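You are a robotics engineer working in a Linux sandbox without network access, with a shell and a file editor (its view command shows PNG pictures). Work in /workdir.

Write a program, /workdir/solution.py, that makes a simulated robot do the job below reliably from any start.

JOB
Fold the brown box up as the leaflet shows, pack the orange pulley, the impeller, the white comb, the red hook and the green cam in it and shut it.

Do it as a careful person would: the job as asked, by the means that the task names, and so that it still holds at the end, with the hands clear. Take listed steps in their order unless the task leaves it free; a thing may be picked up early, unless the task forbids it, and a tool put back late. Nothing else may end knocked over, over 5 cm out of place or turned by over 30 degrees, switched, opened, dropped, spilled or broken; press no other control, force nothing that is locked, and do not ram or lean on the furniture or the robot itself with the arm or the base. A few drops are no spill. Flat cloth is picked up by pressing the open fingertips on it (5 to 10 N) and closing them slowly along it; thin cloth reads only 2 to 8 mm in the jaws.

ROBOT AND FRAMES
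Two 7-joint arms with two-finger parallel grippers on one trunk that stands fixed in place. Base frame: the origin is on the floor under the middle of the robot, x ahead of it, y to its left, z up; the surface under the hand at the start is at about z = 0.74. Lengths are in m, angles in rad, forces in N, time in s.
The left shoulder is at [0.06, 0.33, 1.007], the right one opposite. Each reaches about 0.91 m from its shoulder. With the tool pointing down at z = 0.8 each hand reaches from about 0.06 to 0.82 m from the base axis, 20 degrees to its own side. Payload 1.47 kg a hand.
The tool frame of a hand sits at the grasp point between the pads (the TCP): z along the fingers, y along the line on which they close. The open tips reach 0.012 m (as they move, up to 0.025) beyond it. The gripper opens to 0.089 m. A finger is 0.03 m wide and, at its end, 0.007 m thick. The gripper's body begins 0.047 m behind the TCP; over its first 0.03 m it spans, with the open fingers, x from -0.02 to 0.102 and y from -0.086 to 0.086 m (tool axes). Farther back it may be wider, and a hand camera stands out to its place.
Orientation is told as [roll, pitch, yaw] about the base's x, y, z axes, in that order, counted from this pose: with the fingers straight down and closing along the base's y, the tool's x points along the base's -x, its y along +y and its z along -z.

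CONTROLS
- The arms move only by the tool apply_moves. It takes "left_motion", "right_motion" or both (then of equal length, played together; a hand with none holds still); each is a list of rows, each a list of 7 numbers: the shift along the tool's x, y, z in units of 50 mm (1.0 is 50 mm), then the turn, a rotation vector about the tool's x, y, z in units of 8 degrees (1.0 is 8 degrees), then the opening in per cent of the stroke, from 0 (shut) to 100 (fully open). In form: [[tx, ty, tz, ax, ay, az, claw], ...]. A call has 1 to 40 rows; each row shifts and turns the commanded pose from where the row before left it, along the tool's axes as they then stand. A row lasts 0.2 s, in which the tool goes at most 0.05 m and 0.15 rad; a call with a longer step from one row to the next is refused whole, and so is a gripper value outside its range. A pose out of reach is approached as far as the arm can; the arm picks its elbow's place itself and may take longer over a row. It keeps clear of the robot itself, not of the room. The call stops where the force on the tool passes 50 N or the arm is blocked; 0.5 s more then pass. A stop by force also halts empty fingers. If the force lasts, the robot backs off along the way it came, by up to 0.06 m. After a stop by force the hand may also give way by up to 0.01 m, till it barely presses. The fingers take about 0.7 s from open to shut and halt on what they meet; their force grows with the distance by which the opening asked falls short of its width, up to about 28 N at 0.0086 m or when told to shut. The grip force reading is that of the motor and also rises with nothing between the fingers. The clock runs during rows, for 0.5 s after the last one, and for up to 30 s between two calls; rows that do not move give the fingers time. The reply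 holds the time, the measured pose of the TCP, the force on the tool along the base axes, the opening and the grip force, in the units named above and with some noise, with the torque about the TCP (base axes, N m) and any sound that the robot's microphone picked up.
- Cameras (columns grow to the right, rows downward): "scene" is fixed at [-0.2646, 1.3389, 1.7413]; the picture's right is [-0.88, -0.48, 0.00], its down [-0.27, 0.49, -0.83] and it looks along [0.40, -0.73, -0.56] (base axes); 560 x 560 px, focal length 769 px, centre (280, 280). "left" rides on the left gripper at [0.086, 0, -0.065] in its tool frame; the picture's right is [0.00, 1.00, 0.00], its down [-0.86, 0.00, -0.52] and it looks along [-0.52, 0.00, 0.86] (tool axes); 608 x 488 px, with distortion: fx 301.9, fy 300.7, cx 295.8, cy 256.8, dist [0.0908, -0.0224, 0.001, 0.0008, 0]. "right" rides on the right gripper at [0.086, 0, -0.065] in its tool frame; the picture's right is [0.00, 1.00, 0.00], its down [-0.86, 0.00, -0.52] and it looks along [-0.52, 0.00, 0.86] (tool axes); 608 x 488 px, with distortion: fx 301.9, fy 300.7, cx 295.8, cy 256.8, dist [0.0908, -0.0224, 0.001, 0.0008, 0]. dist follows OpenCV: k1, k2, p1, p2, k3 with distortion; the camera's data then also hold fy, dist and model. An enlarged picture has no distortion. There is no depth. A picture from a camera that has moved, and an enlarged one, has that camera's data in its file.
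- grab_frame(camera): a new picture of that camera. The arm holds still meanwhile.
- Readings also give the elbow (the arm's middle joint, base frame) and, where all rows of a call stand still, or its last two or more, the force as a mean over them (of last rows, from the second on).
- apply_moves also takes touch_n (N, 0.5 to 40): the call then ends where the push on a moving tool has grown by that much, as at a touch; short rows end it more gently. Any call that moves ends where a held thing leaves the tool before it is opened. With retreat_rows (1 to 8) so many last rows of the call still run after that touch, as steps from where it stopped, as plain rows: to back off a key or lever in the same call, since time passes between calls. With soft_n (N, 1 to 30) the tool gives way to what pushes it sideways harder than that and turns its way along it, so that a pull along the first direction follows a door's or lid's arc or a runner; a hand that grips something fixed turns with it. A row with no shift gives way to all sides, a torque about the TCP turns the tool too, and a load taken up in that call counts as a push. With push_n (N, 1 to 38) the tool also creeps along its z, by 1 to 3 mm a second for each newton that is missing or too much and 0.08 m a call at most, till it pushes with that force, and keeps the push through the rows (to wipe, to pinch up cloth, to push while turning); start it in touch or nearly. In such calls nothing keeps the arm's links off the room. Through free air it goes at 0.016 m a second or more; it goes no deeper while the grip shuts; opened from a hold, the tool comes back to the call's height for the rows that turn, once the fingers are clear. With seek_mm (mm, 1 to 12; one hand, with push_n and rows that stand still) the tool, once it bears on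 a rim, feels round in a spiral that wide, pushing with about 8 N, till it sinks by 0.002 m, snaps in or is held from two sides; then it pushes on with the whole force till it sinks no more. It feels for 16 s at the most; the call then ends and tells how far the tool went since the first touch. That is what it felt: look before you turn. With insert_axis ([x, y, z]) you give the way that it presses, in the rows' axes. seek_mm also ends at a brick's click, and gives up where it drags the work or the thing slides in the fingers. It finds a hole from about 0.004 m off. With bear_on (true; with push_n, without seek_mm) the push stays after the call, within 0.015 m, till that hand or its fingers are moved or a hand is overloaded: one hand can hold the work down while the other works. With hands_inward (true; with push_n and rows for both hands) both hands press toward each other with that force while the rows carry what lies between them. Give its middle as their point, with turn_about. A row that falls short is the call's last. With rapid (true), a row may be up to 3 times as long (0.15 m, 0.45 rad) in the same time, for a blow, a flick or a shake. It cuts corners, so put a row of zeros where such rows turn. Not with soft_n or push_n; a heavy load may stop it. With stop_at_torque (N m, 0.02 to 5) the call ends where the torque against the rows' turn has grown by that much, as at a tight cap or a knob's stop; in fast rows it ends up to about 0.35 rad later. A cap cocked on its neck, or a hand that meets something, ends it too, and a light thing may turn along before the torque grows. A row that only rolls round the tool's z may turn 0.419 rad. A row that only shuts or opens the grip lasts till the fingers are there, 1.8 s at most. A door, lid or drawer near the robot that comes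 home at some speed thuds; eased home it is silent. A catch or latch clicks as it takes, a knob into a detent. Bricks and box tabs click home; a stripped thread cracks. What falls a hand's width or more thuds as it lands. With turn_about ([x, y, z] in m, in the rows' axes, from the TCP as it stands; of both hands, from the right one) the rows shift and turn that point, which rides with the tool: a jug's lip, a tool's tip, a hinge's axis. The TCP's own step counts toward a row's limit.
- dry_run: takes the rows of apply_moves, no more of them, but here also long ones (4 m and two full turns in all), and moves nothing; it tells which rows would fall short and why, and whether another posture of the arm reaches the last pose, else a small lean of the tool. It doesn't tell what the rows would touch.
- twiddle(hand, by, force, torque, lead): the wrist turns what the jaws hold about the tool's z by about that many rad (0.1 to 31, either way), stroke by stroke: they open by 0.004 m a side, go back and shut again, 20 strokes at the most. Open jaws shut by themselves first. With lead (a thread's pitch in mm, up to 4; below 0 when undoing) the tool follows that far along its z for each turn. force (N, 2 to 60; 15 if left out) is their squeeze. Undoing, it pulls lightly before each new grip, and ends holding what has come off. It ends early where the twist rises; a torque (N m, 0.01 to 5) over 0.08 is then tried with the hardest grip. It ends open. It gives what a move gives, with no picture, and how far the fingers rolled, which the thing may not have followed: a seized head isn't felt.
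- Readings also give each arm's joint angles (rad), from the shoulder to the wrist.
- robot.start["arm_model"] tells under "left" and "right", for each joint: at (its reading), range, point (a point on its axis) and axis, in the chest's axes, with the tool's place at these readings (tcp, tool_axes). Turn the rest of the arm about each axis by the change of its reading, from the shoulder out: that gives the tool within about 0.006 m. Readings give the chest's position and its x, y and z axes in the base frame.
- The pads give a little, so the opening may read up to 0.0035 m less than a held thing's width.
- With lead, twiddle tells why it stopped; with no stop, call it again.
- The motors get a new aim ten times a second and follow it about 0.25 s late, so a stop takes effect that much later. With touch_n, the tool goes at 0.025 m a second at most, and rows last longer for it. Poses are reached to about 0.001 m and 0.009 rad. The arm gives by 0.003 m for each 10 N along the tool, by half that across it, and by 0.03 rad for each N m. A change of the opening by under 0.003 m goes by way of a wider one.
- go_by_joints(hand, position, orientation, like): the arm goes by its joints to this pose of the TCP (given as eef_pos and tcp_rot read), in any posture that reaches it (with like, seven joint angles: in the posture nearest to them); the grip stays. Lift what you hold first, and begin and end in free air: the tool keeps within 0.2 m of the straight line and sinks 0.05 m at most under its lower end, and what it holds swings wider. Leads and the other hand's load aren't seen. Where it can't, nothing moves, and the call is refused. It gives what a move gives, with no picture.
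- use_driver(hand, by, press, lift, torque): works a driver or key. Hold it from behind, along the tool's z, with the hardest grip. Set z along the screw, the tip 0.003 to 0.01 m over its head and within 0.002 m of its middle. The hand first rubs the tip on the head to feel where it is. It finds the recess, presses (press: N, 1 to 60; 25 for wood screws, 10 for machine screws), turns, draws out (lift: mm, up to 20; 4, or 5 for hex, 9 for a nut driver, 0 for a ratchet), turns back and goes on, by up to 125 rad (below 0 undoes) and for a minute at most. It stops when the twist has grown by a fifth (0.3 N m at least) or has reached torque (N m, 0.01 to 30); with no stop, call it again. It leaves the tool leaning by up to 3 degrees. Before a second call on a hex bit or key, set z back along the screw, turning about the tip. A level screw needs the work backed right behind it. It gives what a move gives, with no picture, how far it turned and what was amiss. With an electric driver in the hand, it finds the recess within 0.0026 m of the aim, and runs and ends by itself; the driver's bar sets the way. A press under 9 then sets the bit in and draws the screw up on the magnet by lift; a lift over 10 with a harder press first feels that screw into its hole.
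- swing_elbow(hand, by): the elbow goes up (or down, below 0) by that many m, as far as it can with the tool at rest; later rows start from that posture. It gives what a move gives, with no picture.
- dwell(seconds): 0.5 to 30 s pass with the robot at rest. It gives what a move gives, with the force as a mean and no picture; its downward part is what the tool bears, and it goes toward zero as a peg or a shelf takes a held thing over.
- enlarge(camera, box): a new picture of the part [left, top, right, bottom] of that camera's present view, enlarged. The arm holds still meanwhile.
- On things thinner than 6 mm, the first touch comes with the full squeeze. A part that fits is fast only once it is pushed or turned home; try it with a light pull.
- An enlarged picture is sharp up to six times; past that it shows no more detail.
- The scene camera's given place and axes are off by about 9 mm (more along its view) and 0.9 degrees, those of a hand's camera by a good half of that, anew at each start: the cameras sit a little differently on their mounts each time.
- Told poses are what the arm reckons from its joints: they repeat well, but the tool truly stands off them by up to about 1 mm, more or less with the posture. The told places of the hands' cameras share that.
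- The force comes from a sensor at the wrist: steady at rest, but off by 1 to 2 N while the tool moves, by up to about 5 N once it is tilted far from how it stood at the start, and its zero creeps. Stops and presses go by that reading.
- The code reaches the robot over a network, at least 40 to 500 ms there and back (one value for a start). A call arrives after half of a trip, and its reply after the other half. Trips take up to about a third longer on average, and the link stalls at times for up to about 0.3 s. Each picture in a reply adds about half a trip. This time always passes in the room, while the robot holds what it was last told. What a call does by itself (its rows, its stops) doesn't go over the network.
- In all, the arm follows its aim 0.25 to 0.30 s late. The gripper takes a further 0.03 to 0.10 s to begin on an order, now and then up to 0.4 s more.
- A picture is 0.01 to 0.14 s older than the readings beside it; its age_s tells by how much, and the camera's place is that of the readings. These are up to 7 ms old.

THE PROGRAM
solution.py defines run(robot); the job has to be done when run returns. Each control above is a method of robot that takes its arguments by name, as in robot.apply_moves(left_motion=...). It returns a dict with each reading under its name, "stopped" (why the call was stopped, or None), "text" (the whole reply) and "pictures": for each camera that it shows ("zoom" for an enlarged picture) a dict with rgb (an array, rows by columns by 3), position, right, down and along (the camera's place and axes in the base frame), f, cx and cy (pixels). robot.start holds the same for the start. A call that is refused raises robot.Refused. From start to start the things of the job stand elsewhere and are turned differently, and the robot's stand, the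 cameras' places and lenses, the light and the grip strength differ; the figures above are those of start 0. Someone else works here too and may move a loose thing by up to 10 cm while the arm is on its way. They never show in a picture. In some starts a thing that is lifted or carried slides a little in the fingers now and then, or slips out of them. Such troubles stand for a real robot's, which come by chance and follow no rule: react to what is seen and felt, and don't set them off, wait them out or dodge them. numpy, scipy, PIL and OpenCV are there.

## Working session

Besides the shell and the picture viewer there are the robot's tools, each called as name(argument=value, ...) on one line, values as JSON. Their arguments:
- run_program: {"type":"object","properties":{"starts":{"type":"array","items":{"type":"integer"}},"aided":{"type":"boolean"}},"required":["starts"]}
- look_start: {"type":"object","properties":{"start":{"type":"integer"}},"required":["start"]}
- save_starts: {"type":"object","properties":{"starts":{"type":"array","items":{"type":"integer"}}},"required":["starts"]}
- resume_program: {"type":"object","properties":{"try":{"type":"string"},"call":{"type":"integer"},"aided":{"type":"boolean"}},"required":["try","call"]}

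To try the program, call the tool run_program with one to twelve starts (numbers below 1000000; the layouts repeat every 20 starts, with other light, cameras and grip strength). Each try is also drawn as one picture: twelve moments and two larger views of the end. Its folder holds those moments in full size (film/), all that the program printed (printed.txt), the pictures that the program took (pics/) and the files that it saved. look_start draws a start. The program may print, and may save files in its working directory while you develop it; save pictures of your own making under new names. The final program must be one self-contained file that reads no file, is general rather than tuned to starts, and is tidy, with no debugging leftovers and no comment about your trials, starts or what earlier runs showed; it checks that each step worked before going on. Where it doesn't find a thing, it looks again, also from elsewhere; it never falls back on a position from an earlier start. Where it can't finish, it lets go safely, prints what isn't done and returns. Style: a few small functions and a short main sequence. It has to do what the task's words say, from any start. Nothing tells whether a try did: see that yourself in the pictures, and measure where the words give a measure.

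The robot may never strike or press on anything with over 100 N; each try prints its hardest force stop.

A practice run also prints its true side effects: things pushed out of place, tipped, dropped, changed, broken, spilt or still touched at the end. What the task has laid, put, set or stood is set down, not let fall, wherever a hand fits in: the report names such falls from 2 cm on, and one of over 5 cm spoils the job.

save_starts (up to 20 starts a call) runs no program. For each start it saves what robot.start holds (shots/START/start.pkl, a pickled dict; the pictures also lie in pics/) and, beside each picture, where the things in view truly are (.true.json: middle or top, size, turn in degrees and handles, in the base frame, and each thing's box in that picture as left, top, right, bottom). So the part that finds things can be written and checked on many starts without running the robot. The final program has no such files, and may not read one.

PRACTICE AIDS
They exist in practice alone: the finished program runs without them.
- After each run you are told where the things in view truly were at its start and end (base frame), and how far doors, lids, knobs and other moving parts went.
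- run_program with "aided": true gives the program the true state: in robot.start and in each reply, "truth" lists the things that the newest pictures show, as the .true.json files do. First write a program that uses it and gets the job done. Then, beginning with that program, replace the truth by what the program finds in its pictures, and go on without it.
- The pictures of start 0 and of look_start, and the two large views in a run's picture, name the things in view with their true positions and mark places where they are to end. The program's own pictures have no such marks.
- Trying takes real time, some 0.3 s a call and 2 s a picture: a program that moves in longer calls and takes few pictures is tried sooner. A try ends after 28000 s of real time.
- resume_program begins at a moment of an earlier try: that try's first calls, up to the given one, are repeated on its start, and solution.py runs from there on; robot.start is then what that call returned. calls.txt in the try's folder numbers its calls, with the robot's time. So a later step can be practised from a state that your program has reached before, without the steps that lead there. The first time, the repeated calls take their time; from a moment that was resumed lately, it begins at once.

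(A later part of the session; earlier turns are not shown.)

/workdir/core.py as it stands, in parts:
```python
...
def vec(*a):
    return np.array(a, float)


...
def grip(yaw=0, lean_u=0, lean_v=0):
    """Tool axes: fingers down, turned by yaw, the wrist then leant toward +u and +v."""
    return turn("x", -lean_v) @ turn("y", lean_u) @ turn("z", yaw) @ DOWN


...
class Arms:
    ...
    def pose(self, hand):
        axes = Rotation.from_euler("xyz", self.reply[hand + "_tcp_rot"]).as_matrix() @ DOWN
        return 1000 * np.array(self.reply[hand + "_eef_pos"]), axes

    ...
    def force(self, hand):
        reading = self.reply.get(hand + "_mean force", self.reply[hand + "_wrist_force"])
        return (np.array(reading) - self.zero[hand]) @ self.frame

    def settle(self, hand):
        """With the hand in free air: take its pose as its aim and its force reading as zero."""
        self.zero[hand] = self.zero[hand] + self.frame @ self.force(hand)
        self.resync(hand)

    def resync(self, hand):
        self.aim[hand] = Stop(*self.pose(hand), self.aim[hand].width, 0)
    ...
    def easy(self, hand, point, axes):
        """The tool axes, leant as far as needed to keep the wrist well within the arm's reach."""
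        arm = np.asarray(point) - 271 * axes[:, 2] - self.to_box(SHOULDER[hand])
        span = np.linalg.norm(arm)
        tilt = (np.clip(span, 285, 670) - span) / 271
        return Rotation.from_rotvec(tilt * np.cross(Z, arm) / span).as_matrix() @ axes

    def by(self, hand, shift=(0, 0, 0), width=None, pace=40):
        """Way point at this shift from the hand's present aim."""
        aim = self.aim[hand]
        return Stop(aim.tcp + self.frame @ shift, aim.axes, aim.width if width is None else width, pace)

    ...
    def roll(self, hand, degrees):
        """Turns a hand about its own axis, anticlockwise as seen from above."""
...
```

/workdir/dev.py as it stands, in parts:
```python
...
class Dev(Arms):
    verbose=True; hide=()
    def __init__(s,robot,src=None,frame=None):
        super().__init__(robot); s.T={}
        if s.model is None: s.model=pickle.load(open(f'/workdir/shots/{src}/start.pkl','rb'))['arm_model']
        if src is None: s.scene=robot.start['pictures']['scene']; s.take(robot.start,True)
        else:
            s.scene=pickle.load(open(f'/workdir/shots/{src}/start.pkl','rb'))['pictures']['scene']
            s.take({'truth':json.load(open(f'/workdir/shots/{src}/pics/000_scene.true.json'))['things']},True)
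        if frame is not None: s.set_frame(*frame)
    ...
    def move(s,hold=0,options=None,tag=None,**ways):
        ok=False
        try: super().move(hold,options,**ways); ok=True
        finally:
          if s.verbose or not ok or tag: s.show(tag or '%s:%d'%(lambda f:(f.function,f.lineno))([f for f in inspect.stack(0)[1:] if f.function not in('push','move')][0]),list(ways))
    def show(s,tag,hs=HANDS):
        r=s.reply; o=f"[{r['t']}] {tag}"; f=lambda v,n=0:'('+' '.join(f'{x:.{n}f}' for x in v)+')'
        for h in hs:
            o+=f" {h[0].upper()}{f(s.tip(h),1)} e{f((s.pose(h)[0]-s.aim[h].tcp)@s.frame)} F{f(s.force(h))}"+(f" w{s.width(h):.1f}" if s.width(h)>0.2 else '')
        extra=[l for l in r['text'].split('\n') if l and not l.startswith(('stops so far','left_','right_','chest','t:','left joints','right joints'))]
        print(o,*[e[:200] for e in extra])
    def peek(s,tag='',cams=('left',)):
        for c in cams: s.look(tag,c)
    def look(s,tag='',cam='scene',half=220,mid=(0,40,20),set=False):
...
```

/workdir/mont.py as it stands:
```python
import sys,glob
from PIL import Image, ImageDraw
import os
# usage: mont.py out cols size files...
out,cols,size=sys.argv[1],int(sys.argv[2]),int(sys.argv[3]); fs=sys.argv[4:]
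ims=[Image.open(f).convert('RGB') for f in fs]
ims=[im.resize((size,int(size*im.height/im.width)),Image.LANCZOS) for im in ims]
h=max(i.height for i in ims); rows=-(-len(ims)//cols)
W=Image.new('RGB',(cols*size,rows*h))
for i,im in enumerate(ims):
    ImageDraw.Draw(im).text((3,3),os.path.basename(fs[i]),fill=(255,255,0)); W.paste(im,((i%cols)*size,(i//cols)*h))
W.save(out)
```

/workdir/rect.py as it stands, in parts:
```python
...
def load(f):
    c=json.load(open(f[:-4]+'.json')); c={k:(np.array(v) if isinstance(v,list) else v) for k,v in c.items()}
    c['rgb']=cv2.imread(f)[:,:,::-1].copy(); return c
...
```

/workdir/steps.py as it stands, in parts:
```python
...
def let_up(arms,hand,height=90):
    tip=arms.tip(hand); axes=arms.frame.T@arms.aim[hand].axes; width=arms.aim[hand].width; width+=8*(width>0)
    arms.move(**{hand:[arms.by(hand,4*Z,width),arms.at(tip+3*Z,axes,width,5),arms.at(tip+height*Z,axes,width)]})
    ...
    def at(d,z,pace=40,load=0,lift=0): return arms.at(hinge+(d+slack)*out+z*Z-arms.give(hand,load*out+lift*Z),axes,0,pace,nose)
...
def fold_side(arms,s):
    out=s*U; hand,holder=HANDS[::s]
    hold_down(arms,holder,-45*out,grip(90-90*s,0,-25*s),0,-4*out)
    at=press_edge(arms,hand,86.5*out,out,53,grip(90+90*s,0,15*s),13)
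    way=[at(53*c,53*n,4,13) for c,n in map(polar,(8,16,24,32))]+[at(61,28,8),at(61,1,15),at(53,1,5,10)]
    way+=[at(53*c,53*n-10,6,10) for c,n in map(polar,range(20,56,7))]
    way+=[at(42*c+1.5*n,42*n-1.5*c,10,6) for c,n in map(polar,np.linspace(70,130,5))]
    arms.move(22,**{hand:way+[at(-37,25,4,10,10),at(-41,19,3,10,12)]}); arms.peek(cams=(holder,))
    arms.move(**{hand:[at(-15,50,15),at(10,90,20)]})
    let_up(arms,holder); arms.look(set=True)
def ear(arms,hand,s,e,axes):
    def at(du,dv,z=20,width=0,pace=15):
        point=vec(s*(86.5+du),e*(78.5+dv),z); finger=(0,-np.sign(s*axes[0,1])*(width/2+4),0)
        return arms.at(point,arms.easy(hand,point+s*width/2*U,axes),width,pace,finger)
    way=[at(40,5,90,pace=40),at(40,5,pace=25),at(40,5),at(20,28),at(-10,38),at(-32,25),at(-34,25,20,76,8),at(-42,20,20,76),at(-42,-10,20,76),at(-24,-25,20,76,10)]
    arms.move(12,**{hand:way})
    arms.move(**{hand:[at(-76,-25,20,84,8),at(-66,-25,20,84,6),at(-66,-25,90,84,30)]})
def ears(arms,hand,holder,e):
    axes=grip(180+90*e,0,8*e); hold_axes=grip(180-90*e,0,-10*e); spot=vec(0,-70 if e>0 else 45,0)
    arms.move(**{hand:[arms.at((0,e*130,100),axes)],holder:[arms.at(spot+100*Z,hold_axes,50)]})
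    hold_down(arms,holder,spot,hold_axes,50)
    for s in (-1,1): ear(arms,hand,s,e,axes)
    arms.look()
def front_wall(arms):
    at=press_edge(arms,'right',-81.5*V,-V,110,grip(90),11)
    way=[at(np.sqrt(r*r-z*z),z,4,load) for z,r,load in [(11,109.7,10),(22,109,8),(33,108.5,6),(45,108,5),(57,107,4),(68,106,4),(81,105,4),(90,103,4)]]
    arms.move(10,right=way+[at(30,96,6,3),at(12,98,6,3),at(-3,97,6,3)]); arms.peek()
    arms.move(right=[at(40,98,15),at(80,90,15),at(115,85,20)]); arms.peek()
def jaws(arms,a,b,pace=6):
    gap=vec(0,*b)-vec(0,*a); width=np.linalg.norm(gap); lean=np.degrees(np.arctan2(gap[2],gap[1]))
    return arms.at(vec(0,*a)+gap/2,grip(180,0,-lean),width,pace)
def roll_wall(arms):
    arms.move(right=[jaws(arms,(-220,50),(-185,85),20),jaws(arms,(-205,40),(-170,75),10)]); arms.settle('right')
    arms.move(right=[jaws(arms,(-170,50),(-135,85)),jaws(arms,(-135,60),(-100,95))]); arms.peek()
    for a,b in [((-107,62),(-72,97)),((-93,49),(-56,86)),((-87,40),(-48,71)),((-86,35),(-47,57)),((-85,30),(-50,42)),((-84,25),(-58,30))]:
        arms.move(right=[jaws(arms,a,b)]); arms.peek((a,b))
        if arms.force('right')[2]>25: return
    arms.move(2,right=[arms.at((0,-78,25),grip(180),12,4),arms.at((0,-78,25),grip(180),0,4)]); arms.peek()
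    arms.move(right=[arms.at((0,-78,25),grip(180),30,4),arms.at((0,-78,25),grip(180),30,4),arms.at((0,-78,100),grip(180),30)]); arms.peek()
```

View /workdir/pics/a.png

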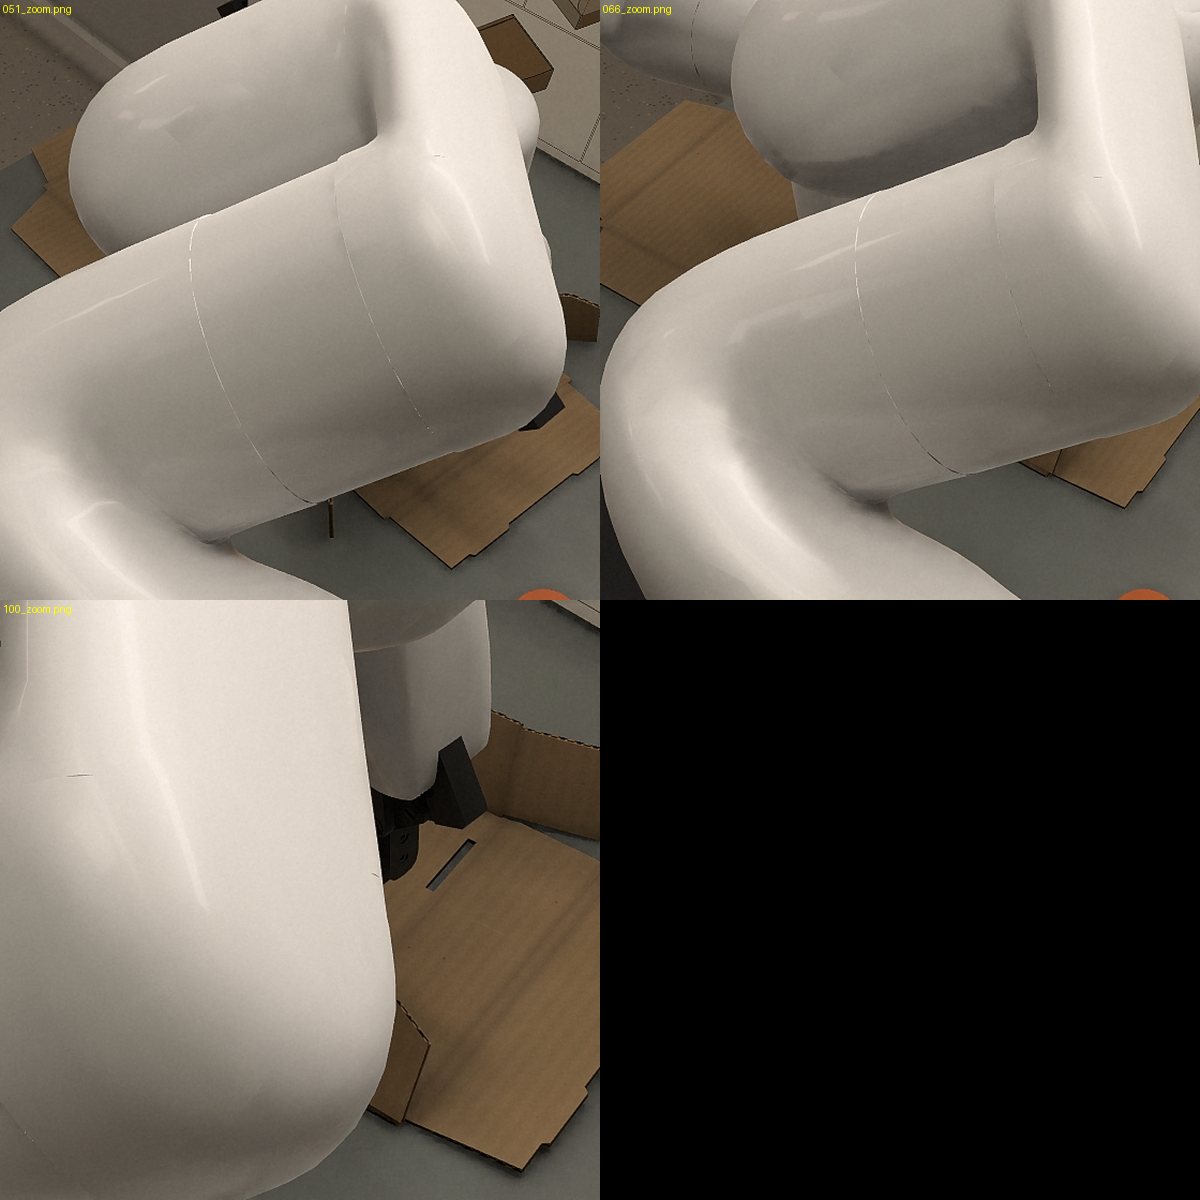

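```bash
cd /workdir && python3 - <<'E'
s=open('dev.py').read()
s=s.replace("        ok=False\n","""        if s.stepwise and len(ways)==1 and len(next(iter(ways.values())))>1:
            (h,w),=ways.items()
            for k,p in enumerate(w): s.move(hold if k==len(w)-1 else 0,options,**{h:[p]}); s.stepwise is not True and s.peek(k,s.stepwise)
            return
        ok=False
""").replace("verbose=True; hide=()","verbose=True; hide=(); stepwise=False")
open('dev.py','w').write(s)
E
cat > solution.py <<'E'
import sys; sys.path.insert(0,'/workdir')
from dev import *
from steps import *
def run(robot):
    a=Dev(robot,10,(400,180,1)); a.settle('left'); a.stepwise=('left',); a.hide=('rbe','rfe','lfe')
    a.show('start'); print(a.easy('left',vec(-126,84,20),grip(270,0,8)))
    ear(a,'left',-1,1,grip(270,0,8))
E
```

```text
(no output)
```

resume_program(try="runs/035_start10", call=32, aided=true)

```text
start 10: the program ran to its end; ended at 103 s after 26 calls; force stops 0; side effects: order box is still touched; order box front is still touched; picture: runs/036_start10/film.png
truly, at the start (base frame, m): brown box middle [0.4, 0.18, 0.741], turned 1.0 degrees; orange pulley middle [0.331, -0.085, 0.748], turned 23.0 degrees; brown box inside top [0.4, 0.182, 0.743], turned 1.0 degrees; impeller middle [0.444, -0.093, 0.748], turned 101.0 degrees; white comb middle [0.584, 0.038, 0.748], turned -97.0 degrees; red hook middle [0.455, -0.177, 0.748], turned 105.0 degrees; green cam middle [0.368, -0.194, 0.748], turned -44.0 degrees; brown box right side middle [0.513, 0.182, 0.741], turned to -0.0 degrees (shut 90.0, open 0.0); brown box right back ear middle [0.511, 0.29, 0.741], turned to 0.0 degrees (shut 90.0, open 0.0); brown box back wall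 middle [0.398, 0.288, 0.741], turned to -0.0 degrees (shut 90.0, open 0.0); yellow plug middle [0.434, -0.276, 0.745], turned -90.0 degrees; brown box right front ear middle [0.516, 0.075, 0.741], turned to -0.0 degrees (shut 90.0, open 0.0); brown box right lid wing middle [0.498, 0.397, 0.741], turned to 0.0 degrees (shut 90.0, open 0.0); brown box front wall middle [0.403, 0.072, 0.741], turned to -0.0 degrees (shut 90.0, open 0.0); yellow plug middle [0.434, -0.324, 0.745], turned -90.0 degrees; brown box lid middle [0.396, 0.391, 0.741], turned to 0.0 degrees (shut 90.0, open 0.0)
truly, at the end (base frame, m): brown box middle [0.41, 0.175, 0.742], turned -2.0 degrees; orange pulley middle [0.331, -0.085, 0.748], turned 23.0 degrees; brown box inside top [0.41, 0.176, 0.743], turned -2.0 degrees; impeller middle [0.444, -0.093, 0.748], turned 101.0 degrees; white comb middle [0.584, 0.038, 0.748], turned -97.0 degrees; red hook middle [0.455, -0.177, 0.748], turned 105.0 degrees; green cam middle [0.368, -0.194, 0.748], turned -44.0 degrees; brown box front wall middle [0.406, 0.066, 0.741], turned to 0.2 degrees (shut 90.0, open 0.0); brown box wall top middle [0.404, 0.037, 0.742], turned to 0.1 degrees (shut 90.0, open 0.0); brown box left back ear middle [0.327, 0.286, 0.769], turned to -4.1 degrees (shut 90.0, open 0.0); brown box left side middle [0.325, 0.178, 0.768], turned to 91.8 degrees (shut 90.0, open 0.0); brown box inner wall middle [0.403, 0.007, 0.742], turned to 0.0 degrees (shut 90.0, open 0.0); brown box left front ear middle [0.302, 0.078, 0.768], turned to -38.9 degrees (shut 90.0, open 0.0); brown box right front ear middle [0.51, 0.07, 0.769], turned to -40.4 degrees (shut 90.0, open 0.0); brown box right side middle [0.496, 0.171, 0.768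], turned to 92.2 degrees (shut 90.0, open 0.0); brown box back wall middle [0.415, 0.283, 0.742], turned to -0.3 degrees (shut 90.0, open 0.0)
truly, parts that move: brown box right side turns from 90 (shut) to 0 (open) degrees: -0 at the start, -0 to 92.5 on the way, 92.2 at the end; brown box right back ear turns from 90 (shut) to 0 (open) degrees: 0 at the start, -40.4 to 0 on the way, -40.4 at the end; brown box back wall turns from 90 (shut) to 0 (open) degrees: -0 at the start, -11.7 to 0.1 on the way, -0.3 at the end; brown box right front ear turns from 90 (shut) to 0 (open) degrees: -0 at the start, -40.5 to -0 on the way, -40.4 at the end; brown box right lid wing turns from 90 (shut) to 0 (open) degrees: 0 at the start, 0 to 0 on the way, 0 at the end; brown box front wall turns from 90 (shut) to 0 (open) degrees: -0 at the start, -0 to 3.5 on the way, 0.2 at the end; brown box lid turns from 90 (shut) to 0 (open) degrees: 0 at the start, -0.1 to 0 on the way, -0.1 at the end; brown box wall top turns from 90 (shut) to 0 (open) degrees: -0 at the start, -0 to 0.1 on the way, 0.1 at the end
[79.9] start L(-0.1 129.5 100.8) e(0 0 0) F(-0 -0 0) R(-1.0 -69.5 5.3) e(0 0 0) F(-1 -1 25) w52.1
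[[-0.03   0.968 -0.249]
 [ 0.995  0.005 -0.099]
 [-0.094 -0.25  -0.964]]
[81.6] ear:34 L(-131.0 84.3 90.5) e(-1 1 -0) F(0 -0 0)
   LOOK 0 ([0.0, 0.0, 2.0], 1.0, 0) lbe-39 ls92 rs92
[83.2] ear:34 L(-131.4 84.3 20.9) e(-1 1 -0) F(-0 -1 0)
   LOOK 1 ([0.0, 0.0, 2.0], 1.0, 0) lbe-39 ls92 rs92
[84.4] ear:34 L(-130.8 84.1 21.3) e(-0 1 0) F(0 -0 0)
   LOOK 2 ([0.0, 0.0, 2.0], 1.0, 0) lbe-39 ls92 rs92
[86.2] ear:34 L(-111.0 107.5 20.6) e(-0 1 -0) F(-0 0 0)
   LOOK 3 ([0.0, 0.0, 2.0], 1.0, 0) lbe-8 ls93 rs92
[87.6] ear:34 L(-82.0 117.0 20.6) e(-1 1 0) F(-4 -1 1)
   LOOK 4 ([0.0, 0.0, 3.0], 1.0, 1) bw-5 lbe19 ls107
[89.0] ear:34 L(-61.9 107.7 20.7) e(-3 4 1) F(-9 11 8)
   LOOK 5 ([9.0, -6.0, 5.0], -2.0, 3) bw-12 fw3 lbe21 ls121
[91.0] ear:34 L(-94.8 105.2 25.7) e(-1 2 -0) F(-3 3 1) w76.7
   LOOK 6 ([9.0, -6.0, 4.0], -2.0, 2) fw2 lbe21 ls114 rs92
[92.2] ear:34 L(-88.3 100.9 24.5) e(-2 2 -0) F(-4 5 1) w76.7
   LOOK 7 ([10.0, -6.0, 6.0], -2.0, 3) bw-12 fw4 lbe22 ls120 rs92
[93.8] ear:34 L(-87.0 69.2 24.2) e(-1 1 0) F(-2 1 1) w77.2
   LOOK 8 ([10.0, -6.0, 2.0], -2.0, 0) ls134 rs92
[97.8] ear:34 L(-105.1 53.7 26.1) e(-1 0 0) F(-2 0 2) w76.4
   LOOK 9 ([10.0, -6.0, 1.0], -2.0, 0) ls126 rs92
[100.0] ear:35 L(-57.4 54.5 20.9) e(-1 1 0) F(-4 -1 1) w85.3
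   LOOK 0 ([10.0, -5.0, 1.0], -2.0, 0) lbe-20 ls143 rs92
[101.3] ear:35 L(-66.3 54.2 22.3) e(0 1 1) F(-1 0 3) w86.1
   LOOK 1 ([10.0, -5.0, 1.0], -2.0, 0) lbe-19 ls142 rs92
[102.9] ear:35 L(-66.6 54.0 90.6) e(-0 1 0) F(-1 -0 1) w84.5
   LOOK 2 ([10.0, -5.0, 2.0], -2.0, 0) lbe-4 ls92 rs92
```

```bash
cd /workdir
python3 - <<'E'
s=open('steps.py').read()
s=s.replace("at(-37,25,4,10,10),at(-41,19,3,10,12)]","at(-37,25,4,10,10)]")
s=s.replace("at(40,5,90,pace=40),at(40,5,pace=25),at(40,5),at(20,28),at(-10,38),at(-32,25),at(-34,25,20,76,8),at(-42,20,20,76),at(-42,-10,20,76)","at(48,35,90,pace=40),at(48,35,pace=25),at(48,35),at(18,58),at(0,61),at(-23,55),at(-40,38),at(-42,34,20,76,1.2),at(-46,15,20,76),at(-42,-10,20,76)")
open('steps.py','w').write(s)
E
cat > solution.py <<'E'
import sys; sys.path.insert(0,'/workdir')
from dev import *
from steps import *
def run(robot):
    a=Dev(robot); a.verbose=False
    a.move(left=[a.at((45,100,200),grip())],right=[a.at((-160,-150,150),grip())]); a.roll('left',180)
    fold_side(a,-1); fold_side(a,1)
    a.move(left=[a.at((60,150,120),grip(180))],right=[a.at((0,-120,120),grip())]); a.roll('left',90); a.roll('right',-270)
    ears(a,'left','right',1); let_up(a,'right'); ears(a,'right','left',-1); a.peek()
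    a.verbose=True; a.hide=('lbe','rbe')
    a.move(right=[a.at((0,-215,100),grip(90))])
    front_wall(a); roll_wall(a)
    a.look(half=130,mid=(0,-50,50))
E
```

```text
(no output)
```

run_program(starts=[10], aided=true)

```text
start 10: the program ran to its end; ended at 210 s after 81 calls; force stops 0; side effects: order box is still touched; picture: runs/037_start10/film.png
truly, at the start (base frame, m): brown box middle [0.4, 0.18, 0.741], turned 1.0 degrees; orange pulley middle [0.331, -0.085, 0.748], turned 23.0 degrees; brown box inside top [0.4, 0.182, 0.743], turned 1.0 degrees; impeller middle [0.444, -0.093, 0.748], turned 101.0 degrees; white comb middle [0.584, 0.038, 0.748], turned -97.0 degrees; red hook middle [0.455, -0.177, 0.748], turned 105.0 degrees; green cam middle [0.368, -0.194, 0.748], turned -44.0 degrees; brown box right side middle [0.513, 0.182, 0.741], turned to -0.0 degrees (shut 90.0, open 0.0); brown box right back ear middle [0.511, 0.29, 0.741], turned to 0.0 degrees (shut 90.0, open 0.0); brown box back wall middle [0.398, 0.288, 0.741], turned to -0.0 degrees (shut 90.0, open 0.0); yellow plug middle [0.434, -0.276, 0.745], turned -90.0 degrees; brown box right front ear middle [0.516, 0.075, 0.741], turned to -0.0 degrees (shut 90.0, open 0.0); brown box right lid wing middle [0.498, 0.397, 0.741], turned to 0.0 degrees (shut 90.0, open 0.0); brown box front wall middle [0.403, 0.072, 0.741], turned to -0.0 degrees (shut 90.0, open 0.0); yellow plug middle [0.434, -0.324, 0.745], turned -90.0 degrees; brown box lid middle [0.396, 0.391, 0.741], turned to 0.0 degrees (shut 90.0, open 0.0)
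truly, at the end (base frame, m): brown box middle [0.399, 0.181, 0.741], turned 1.0 degrees; orange pulley middle [0.331, -0.085, 0.748], turned 23.0 degrees; brown box inside top [0.399, 0.183, 0.743], turned 1.0 degrees; impeller middle [0.444, -0.093, 0.748], turned 101.0 degrees; white comb middle [0.584, 0.038, 0.748], turned -97.0 degrees; red hook middle [0.455, -0.177, 0.748], turned 105.0 degrees; green cam middle [0.368, -0.194, 0.748], turned -44.0 degrees; brown box inner wall middle [0.401, 0.089, 0.804], turned to 58.3 degrees (shut 90.0, open 0.0); brown box back wall middle [0.398, 0.289, 0.742], turned to 0.3 degrees (shut 90.0, open 0.0); brown box left back ear middle [0.339, 0.261, 0.77], turned to 84.6 degrees (shut 90.0, open 0.0); brown box right back ear middle [0.457, 0.264, 0.769], turned to 83.8 degrees (shut 90.0, open 0.0); brown box wall top middle [0.401, 0.067, 0.787], turned to 37.7 degrees (shut 90.0, open 0.0); brown box left side middle [0.311, 0.18, 0.768], turned to 86.7 degrees (shut 90.0, open 0.0); brown box right side middle [0.487, 0.183, 0.768], turned to 87.3 degrees (shut 90.0, open 0.0); brown box front wall middle [0.401, 0.083, 0.762], turned to 51.6 degrees (shut 90.0, open 0.0); brown box left front ear middle [0.342, 0.1, 0.77], turned to 85.3 degrees (shut 90.0, open 0.0)
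truly, parts that move: brown box right side turns from 90 (shut) to 0 (open) degrees: -0 at the start, -0 to 150.9 on the way, 87.3 at the end; brown box right back ear turns from 90 (shut) to 0 (open) degrees: 0 at the start, -43.6 to 150.5 on the way, 83.8 at the end; brown box back wall turns from 90 (shut) to 0 (open) degrees: -0 at the start, -0.8 to 0.3 on the way, 0.3 at the end; brown box right front ear turns from 90 (shut) to 0 (open) degrees: -0 at the start, -43.7 to 149.4 on the way, 89.6 at the end; brown box right lid wing turns from 90 (shut) to 0 (open) degrees: 0 at the start, 0 to 0 on the way, 0 at the end; brown box front wall turns from 90 (shut) to 0 (open) degrees: -0 at the start, -0 to 92.4 on the way, 51.6 at the end; brown box lid turns from 90 (shut) to 0 (open) degrees: 0 at the start, -0.1 to 0 on the way, -0.1 at the end; brown box left front ear turns from 90 (shut) to 0 (open) degrees: -0 at the start, -40.7 to 152.8 on the way, 85.3 at the end
   LOOK  ([1.0, -0.0, 1.0], 1.0, 0) lbe-41 lfe-41 ls150
   LOOK  ([-1.0, 0.0, 1.0], 1.0, 0) lbe-18 lfe-18 ls86
   frame [399. 180. 740.] 1.0
   LOOK  ([0.0, 1.0, 1.0], 1.0, 0) lbe-18 lfe-18 ls86 rbe-44 rfe-44 rs151
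   LOOK  ([0.0, 1.0, 1.0], 1.0, 0) lbe-18 lfe-18 ls86 rbe-18 rfe-18 rs87
   frame [399. 181. 740.] 1.0
   LOOK  ([0.0, 0.0, 2.0], 1.0, 0) lfe-18 ls77 rbe84 rfe-18 rs79
   LOOK  ([0.0, 0.0, 1.0], 1.0, 0) lbe85 lfe85 ls79 rbe84 rfe83 rs79
   LOOK  ([0.0, 0.0, 1.0], 1.0, 0) lbe85 lfe85 ls79 rbe84 rfe83 rs79
[168.5] run:11 R(-1.0 -216.4 97.1) e(-1 -2 -3) F(-0 -0 -0)
[170.0] press_edge:14 R(-0.9 -214.6 3.1) e(-1 -1 -3) F(-0 -0 0)
[172.5] press_edge:15 R(0.4 -207.2 0.4) e(2 -7 0) F(-0 -13 5)
[184.3] front_wall:45 R(-0.0 -91.4 98.2) e(0 0 1) F(-1 -1 1)
   LOOK  ([0.0, 1.0, 1.0], 1.0, 0) fw78 iw8 lfe87 ls79 rs79 wt26
[187.0] front_wall:46 R(-1.0 -210.8 84.8) e(-1 1 -0) F(-0 -0 -0)
   LOOK  ([0.0, 1.0, 1.0], 1.0, 0) fw40 lfe85 ls79 rs79 wt14
[191.0] roll_wall:51 R(0.0 -186.3 57.7) e(0 1 0) F(0 -0 -1) w49.7
[194.3] roll_wall:52 R(-0.2 -119.0 77.6) e(-0 -1 0) F(-0 -1 -0) w49.7
   LOOK  ([0.0, 1.0, 1.0], 1.0, 0) fw71 iw4 lfe85 ls79 rfe85 wt19
[196.3] roll_wall:54 R(0.4 -90.6 79.0) e(0 -1 -1) F(0 -1 -0) w49.7
   LOOK ((-107, 62), (-72, 97)) ([0.0, 1.0, 1.0], 1.0, 0) fw86 iw4 lfe89 ls79 rfe89 wt20
[198.8] roll_wall:54 R(0.4 -75.5 68.0) e(0 -1 0) F(1 -1 2) w53.2
   LOOK ((-93, 49), (-56, 86)) ([0.0, 1.0, 1.0], 1.0, 0) fw92 iw9 lfe96 ls79 rfe96 wt29
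[200.4] roll_wall:54 R(0.9 -68.1 58.1) e(1 -1 2) F(1 -1 5) w51.3
   LOOK ((-87, 40), (-48, 71)) ([0.0, 1.0, 1.0], 1.0, 0) fw92 iw13 lfe102 ls79 rfe102 wt45
[201.8] roll_wall:54 R(1.2 -65.9 50.9) e(1 0 5) F(-1 -1 9) w45.9
   LOOK ((-86, 35), (-47, 57)) ([0.0, 1.0, 1.0], 1.0, 0) fw92 iw24 lfe104 ls82 rfe104 wt56
[203.2] roll_wall:54 R(1.7 -66.1 44.4) e(2 1 8) F(-2 -1 13) w38.1
   LOOK ((-85, 30), (-50, 42)) ([1.0, 1.0, 1.0], 1.0, 0) fw91 iw61 lfe101 ls85 rfe100 wt46
[204.6] roll_wall:54 R(0.9 -70.7 30.2) e(1 0 3) F(0 2 5) w26.7
   LOOK ((-84, 25), (-58, 30)) ([1.0, 1.0, 1.0], 1.0, 0) fw88 iw75 lfe89 ls87 rfe89 wt70
[207.2] roll_wall:56 R(0.8 -78.1 26.8) e(1 -0 2) F(-2 -0 6) w9.7
   LOOK  ([0.0, 0.0, 1.0], 1.0, 0) fw90 iw110 lfe90 ls88 rfe90 wt70
[209.6] roll_wall:57 R(0.1 -79.7 99.8) e(0 -2 -0) F(-0 0 0) w29.7
   LOOK  ([0.0, 0.0, 1.0], 1.0, 0) fw52 iw58 lfe85 ls87 rs87 wt38
   LOOK  ([0.0, 0.0, 1.0], 1.0, 0) fw52 iw58 lfe85 ls87 rs87 wt38
```

```bash
cd /workdir && head -14 runs/037_start10/printed.txt | cut -c1-200
```

```text
   LOOK  ([1.0, -0.0, 1.0], 1.0, 0) lbe-41 lfe-41 ls150
   LOOK  ([-1.0, 0.0, 1.0], 1.0, 0) lbe-18 lfe-18 ls86
   frame [399. 180. 740.] 1.0
   LOOK  ([0.0, 1.0, 1.0], 1.0, 0) lbe-18 lfe-18 ls86 rbe-44 rfe-44 rs151
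   LOOK  ([0.0, 1.0, 1.0], 1.0, 0) lbe-18 lfe-18 ls86 rbe-18 rfe-18 rs87
   frame [399. 181. 740.] 1.0
   LOOK  ([0.0, 0.0, 2.0], 1.0, 0) lfe-18 ls77 rbe84 rfe-18 rs79
   LOOK  ([0.0, 0.0, 1.0], 1.0, 0) lbe85 lfe85 ls79 rbe84 rfe83 rs79
   LOOK  ([0.0, 0.0, 1.0], 1.0, 0) lbe85 lfe85 ls79 rbe84 rfe83 rs79
[168.5] run:11 R(-1.0 -216.4 97.1) e(-1 -2 -3) F(-0 -0 -0)
[170.0] press_edge:14 R(-0.9 -214.6 3.1) e(-1 -1 -3) F(-0 -0 0)
[172.5] press_edge:15 R(0.4 -207.2 0.4) e(2 -7 0) F(-0 -13 5)
[184.3] front_wall:45 R(-0.0 -91.4 98.2) e(0 0 1) F(-1 -1 1)
   LOOK  ([0.0, 1.0, 1.0], 1.0, 0) fw78 iw8 lfe87 ls79 rs79 wt26
```

```bash
cd /workdir && tail -9 runs/037_start10/calls.txt; python3 - <<'E'
s=open('core.py').read()
s=s.replace('''        self.resync(hand)

    def resync''','''        self.aim[hand] = self.aim[hand]._replace(tcp=self.pose(hand)[0])

    def resync''')
open('core.py','w').write(s)
s=open('steps.py').read()
s=s.replace("at(-24,-25,20,76,10)]","at(-24,-25,20,26,3)]")
open('steps.py','w').write(s)
E
cat > solution.py <<'E'
import sys; sys.path.insert(0,'/workdir')
from dev import *
from steps import *
def run(robot):
    a=arms=Dev(robot,10,(399,181,1)); a.hide=('lbe','rbe')
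    a.aim['right']=a.at((0,-78,25),grip(180),0,4)
    for z in (21,17,13):
        a.move(1,right=[a.at((0,-78,z),grip(180),0,2)]); a.peek(); print(a.reply['text'][-300:] if z==17 else '')
    arms.move(right=[a.by('right',2*Z,20),arms.at((0,-78,25),grip(180),30,4),arms.at((0,-78,100),grip(180),30)]); arms.peek()
    a.peek(cams=('right',))
E
```

```text
73 203.2 s apply_moves
74 203.4 s grab_frame
75 204.6 s apply_moves
76 204.8 s grab_frame
77 207.2 s apply_moves
78 207.4 s grab_frame
79 209.6 s apply_moves
80 209.8 s grab_frame
81 210.0 s enlarge
```

resume_program(try="runs/037_start10", call=77, aided=true)

```text
start 10: the program ran to its end; ended at 215 s after 9 calls; force stops 0; side effects: order box is still touched; picture: runs/038_start10/film.png
truly, at the start (base frame, m): brown box middle [0.4, 0.18, 0.741], turned 1.0 degrees; orange pulley middle [0.331, -0.085, 0.748], turned 23.0 degrees; brown box inside top [0.4, 0.182, 0.743], turned 1.0 degrees; impeller middle [0.444, -0.093, 0.748], turned 101.0 degrees; white comb middle [0.584, 0.038, 0.748], turned -97.0 degrees; red hook middle [0.455, -0.177, 0.748], turned 105.0 degrees; green cam middle [0.368, -0.194, 0.748], turned -44.0 degrees; brown box right side middle [0.513, 0.182, 0.741], turned to -0.0 degrees (shut 90.0, open 0.0); brown box right back ear middle [0.511, 0.29, 0.741], turned to 0.0 degrees (shut 90.0, open 0.0); brown box back wall middle [0.398, 0.288, 0.741], turned to -0.0 degrees (shut 90.0, open 0.0); yellow plug middle [0.434, -0.276, 0.745], turned -90.0 degrees; brown box right front ear middle [0.516, 0.075, 0.741], turned to -0.0 degrees (shut 90.0, open 0.0); brown box right lid wing middle [0.498, 0.397, 0.741], turned to 0.0 degrees (shut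 90.0, open 0.0); brown box front wall middle [0.403, 0.072, 0.741], turned to -0.0 degrees (shut 90.0, open 0.0); yellow plug middle [0.434, -0.324, 0.745], turned -90.0 degrees; brown box lid middle [0.396, 0.391, 0.741], turned to 0.0 degrees (shut 90.0, open 0.0)
truly, at the end (base frame, m): brown box middle [0.4, 0.181, 0.741], turned 1.0 degrees; orange pulley middle [0.331, -0.085, 0.748], turned 23.0 degrees; brown box inside top [0.4, 0.183, 0.743], turned 1.0 degrees; impeller middle [0.444, -0.093, 0.748], turned 101.0 degrees; white comb middle [0.584, 0.038, 0.748], turned -97.0 degrees; red hook middle [0.455, -0.177, 0.748], turned 105.0 degrees; green cam middle [0.368, -0.194, 0.748], turned -44.0 degrees; brown box inner wall middle [0.401, 0.091, 0.801], turned to 63.8 degrees (shut 90.0, open 0.0); brown box back wall middle [0.398, 0.289, 0.742], turned to 0.3 degrees (shut 90.0, open 0.0); brown box left back ear middle [0.339, 0.261, 0.77], turned to 84.6 degrees (shut 90.0, open 0.0); brown box right back ear middle [0.457, 0.264, 0.769], turned to 83.8 degrees (shut 90.0, open 0.0); brown box wall top middle [0.402, 0.067, 0.787], turned to 39.0 degrees (shut 90.0, open 0.0); brown box left side middle [0.312, 0.18, 0.768], turned to 86.7 degrees (shut 90.0, open 0.0); brown box right side middle [0.487, 0.183, 0.768], turned to 87.3 degrees (shut 90.0, open 0.0); brown box front wall middle [0.401, 0.083, 0.762], turned to 51.7 degrees (shut 90.0, open 0.0); brown box right front ear middle [0.46, 0.102, 0.769], turned to 85.2 degrees (shut 90.0, open 0.0)
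truly, parts that move: brown box right side turns from 90 (shut) to 0 (open) degrees: -0 at the start, -0 to 150.9 on the way, 87.3 at the end; brown box right back ear turns from 90 (shut) to 0 (open) degrees: 0 at the start, -43.6 to 150.5 on the way, 83.8 at the end; brown box back wall turns from 90 (shut) to 0 (open) degrees: -0 at the start, -0.8 to 0.3 on the way, 0.3 at the end; brown box right front ear turns from 90 (shut) to 0 (open) degrees: -0 at the start, -43.7 to 149.4 on the way, 85.2 at the end; brown box right lid wing turns from 90 (shut) to 0 (open) degrees: 0 at the start, 0 to 0 on the way, 0 at the end; brown box front wall turns from 90 (shut) to 0 (open) degrees: -0 at the start, -0 to 92.4 on the way, 51.7 at the end; brown box lid turns from 90 (shut) to 0 (open) degrees: 0 at the start, -0.1 to 0 on the way, -0.1 at the end; brown box left front ear turns from 90 (shut) to 0 (open) degrees: -0 at the start, -40.7 to 152.8 on the way, 85.3 at the end
[208.5] run:8 R(0.8 -77.9 26.7) e(1 0 6) F(-4 -2 14) w9.2
   LOOK  ([0.0, 0.0, 1.0], 1.0, 0) fw90 iw110 lfe90 ls88 rfe90 wt70

[210.1] run:8 R(0.9 -77.8 26.6) e(1 0 10) F(-7 -4 22) w9.2
   LOOK  ([1.0, -0.0, 1.0], 1.0, 0) fw90 iw110 lfe90 ls88 rfe90 wt70
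ce: 18.4
right_joint angles: [1.726, 0.78, -0.956, 1.852, 0.785, 0.939, 0.386]
right_elbow: [0.067, -0.099, 1.1939]
right joints allow a turn about the tool's z of: [2.793, -4.538]
chest position: [-0.0008, -0.0002, 1.007]
chest axes: [[1.0, 0.0, 0.0008], [0.0, 1.0, 0.0003], [-0.0008, -0.0003, 1.0]]
[211.7] run:8 R(1.1 -77.5 26.1) e(1 0 14) F(-9 -6 27) w9.7
   LOOK  ([1.0, -0.0, 1.0], 1.0, 0) fw90 iw110 lfe90 ls88 rfe90 wt70

[213.9] run:9 R(-0.0 -79.6 99.6) e(-0 -2 -0) F(-0 0 -0) w30.0
   LOOK  ([1.0, -0.0, 1.0], 1.0, 0) fw52 iw64 lfe85 ls87 rs87 wt39
   LOOK  ([1.0, -0.0, 1.0], 1.0, 0) fw52 iw64 ls87 rfe85 rs87 wt39
```

```bash
cd /workdir; ls runs/038_start10/pics runs/038_start10/film | tail -32; python3 mont.py pics/a.png 2 700 $(ls runs/038_start10/pics/*left.png | tail -3 | head -1) $(ls runs/038_start10/pics/*right.png | tail -1); python3 - <<'E'
import json,glob
f=sorted(glob.glob('/workdir/shots/10/pics/000_scene.true.json'))[0]
for t in json.load(open(f))['things']:
    if 'box' in t['name']: print({k:v for k,v in t.items() if k!='box'})
E
```

```text
runs/038_start10/film:
00_0s.png
01_11s.png
02_32s.png
03_43s.png
04_62s.png
05_80s.png
06_96s.png
07_123s.png
08_148s.png
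09_166s.png
10_202s.png
11_215s.png

runs/038_start10/pics:
104_left.json
104_left.png
106_left.json
106_left.png
108_left.json
108_left.png
111_left.json
111_left.png
112_right.json
112_right.png
{'name': 'brown box', 'centre': [0.4, 0.18, 0.741], 'size': [0.173, 0.163, 0.003], 'yaw': 1.0, 'tilt': 0, 'foot_top_z': [0.74, 0.743]}
{'name': 'brown box inside', 'top': [0.4, 0.182, 0.743], 'size': [0.146, 0.126], 'yaw': 1.0}
{'name': 'brown box right side', 'centre': [0.513, 0.182, 0.741], 'moves': 'turns', 'axis': [0.02, -1.0, 0.0], 'pivot': [0.487, 0.182, 0.741], 'now': -0.0, 'shut_open': [90.0, 0.0]}
{'name': 'brown box right back ear', 'centre': [0.511, 0.29, 0.741], 'handles': [[0.506, 0.312, 0.741]], 'moves': 'turns', 'axis': [1.0, 0.02, 0.0], 'pivot': [0.512, 0.26, 0.741], 'now': 0.0, 'shut_open': [90.0, 0.0]}
{'name': 'brown box back wall', 'centre': [0.398, 0.288, 0.741], 'moves': 'turns', 'axis': [1.0, 0.02, 0.0], 'pivot': [0.399, 0.261, 0.741], 'now': -0.0, 'shut_open': [90.0, 0.0]}
{'name': 'brown box right front ear', 'centre': [0.516, 0.075, 0.741], 'handles': [[0.512, 0.052, 0.741]], 'moves': 'turns', 'axis': [-1.0, -0.02, 0.0], 'pivot': [0.516, 0.104, 0.741], 'now': -0.0, 'shut_open': [90.0, 0.0]}
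{'name': 'brown box right lid wing', 'centre': [0.498, 0.397, 0.741], 'handles': [[0.514, 0.409, 0.741]], 'moves': 'turns', 'axis': [0.02, -1.0, 0.0], 'pivot': [0.478, 0.393, 0.741], 'now': 0.0, 'shut_open': [90.0, 0.0]}
{'name': 'brown box front wall', 'centre': [0.403, 0.072, 0.741], 'moves': 'turns', 'axis': [-1.0, -0.02, 0.0], 'pivot': [0.402, 0.098, 0.741], 'now': -0.0, 'shut_open': [90.0, 0.0]}
{'name': 'brown box lid', 'centre': [0.396, 0.391, 0.741], 'moves': 'turns', 'axis': [1.0, 0.02, 0.0], 'pivot': [0.397, 0.314, 0.741], 'now': 0.0, 'shut_open': [90.0, 0.0]}
```

View /workdir/pics/a.png

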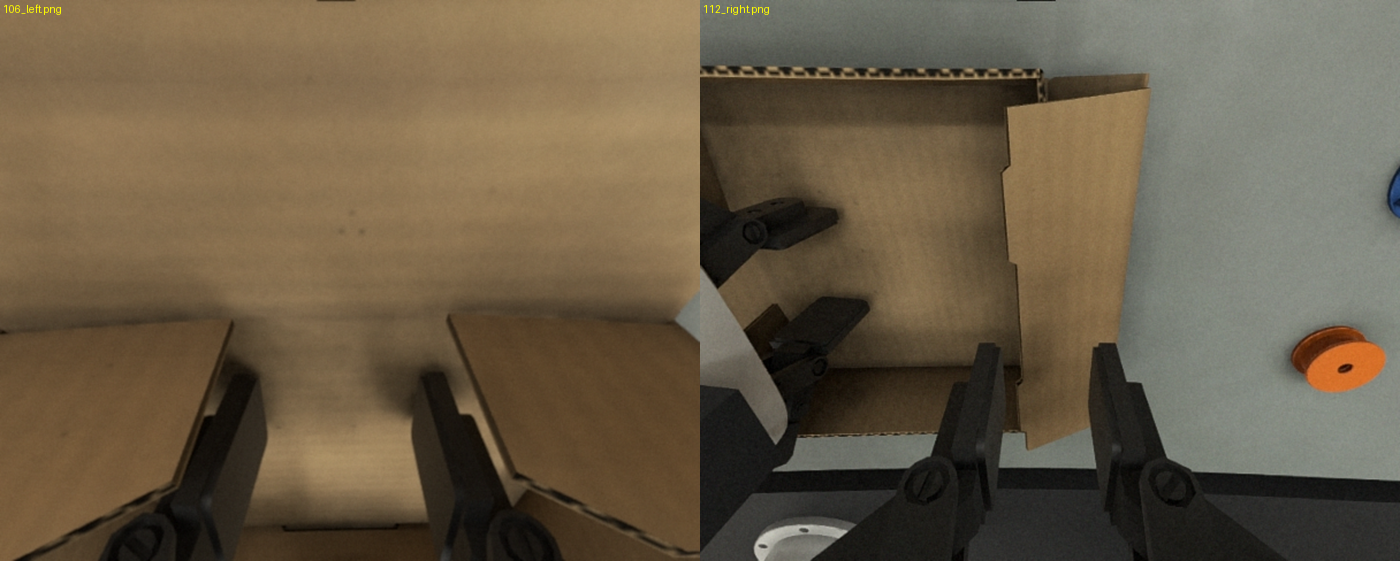

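```bash
cd /workdir
grep -n "187\.\|184\." runs/037_start10/calls.txt; python3 - <<'E'
s=open('steps.py').read()
a=s.index('def jaws')
s=s[:a]+'''def jaws(arms,a,b,pace=6):
    a,b=(vec(0,-81.5-d,z) for d,z in (a,b))
    gap=b-a; width=np.linalg.norm(gap); lean=np.degrees(np.arctan2(gap[2],gap[1]))
    return arms.at(a+gap/2,grip(180,0,-lean),width,pace)
def roll_wall(arms):
    arms.move(right=[jaws(arms,(140,45),(103,86),20),jaws(arms,(125,34),(88,75),10)]); arms.settle('right')
    for a,b in [((87,39),(50,80)),((68,39),(31,80)),((54,30),(17,71)),((40,20),(6,58)),((22,32),(-11,61)),((11,33),(-26,57)),((3,30),(-36,47)),((2.5,25),(-30,33)),((2.5,22),(-22,25))]:
        arms.move(12*(b[0]==6),right=[jaws(arms,a,b)]); arms.peek((a,b))
        if arms.force('right')[2]>25: return
    arms.move(1,right=[arms.at((0,-78,20),grip(180),12,4)]); arms.peek()
    arms.move(2,right=[arms.at((0,-78,16),grip(180),0,4)]); arms.peek()
    arms.move(right=[arms.at((0,-78,20),grip(180),30,4),arms.at((0,-78,20),grip(180),30,4),arms.at((0,-78,100),grip(180),30)]); arms.peek()
'''
open('steps.py','w').write(s)
E
cat > solution.py <<'E'
import sys; sys.path.insert(0,'/workdir')
from dev import *
from steps import *
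def run(robot):
    a=Dev(robot,10,(399,181,1)); a.hide=('lbe','rbe','rfe','rs'); a.settle('right')
    roll_wall(a)
E
```

```text
58:58 184.3 s apply_moves
59:59 184.5 s grab_frame
60:60 187.0 s apply_moves
61:61 187.2 s grab_frame
```

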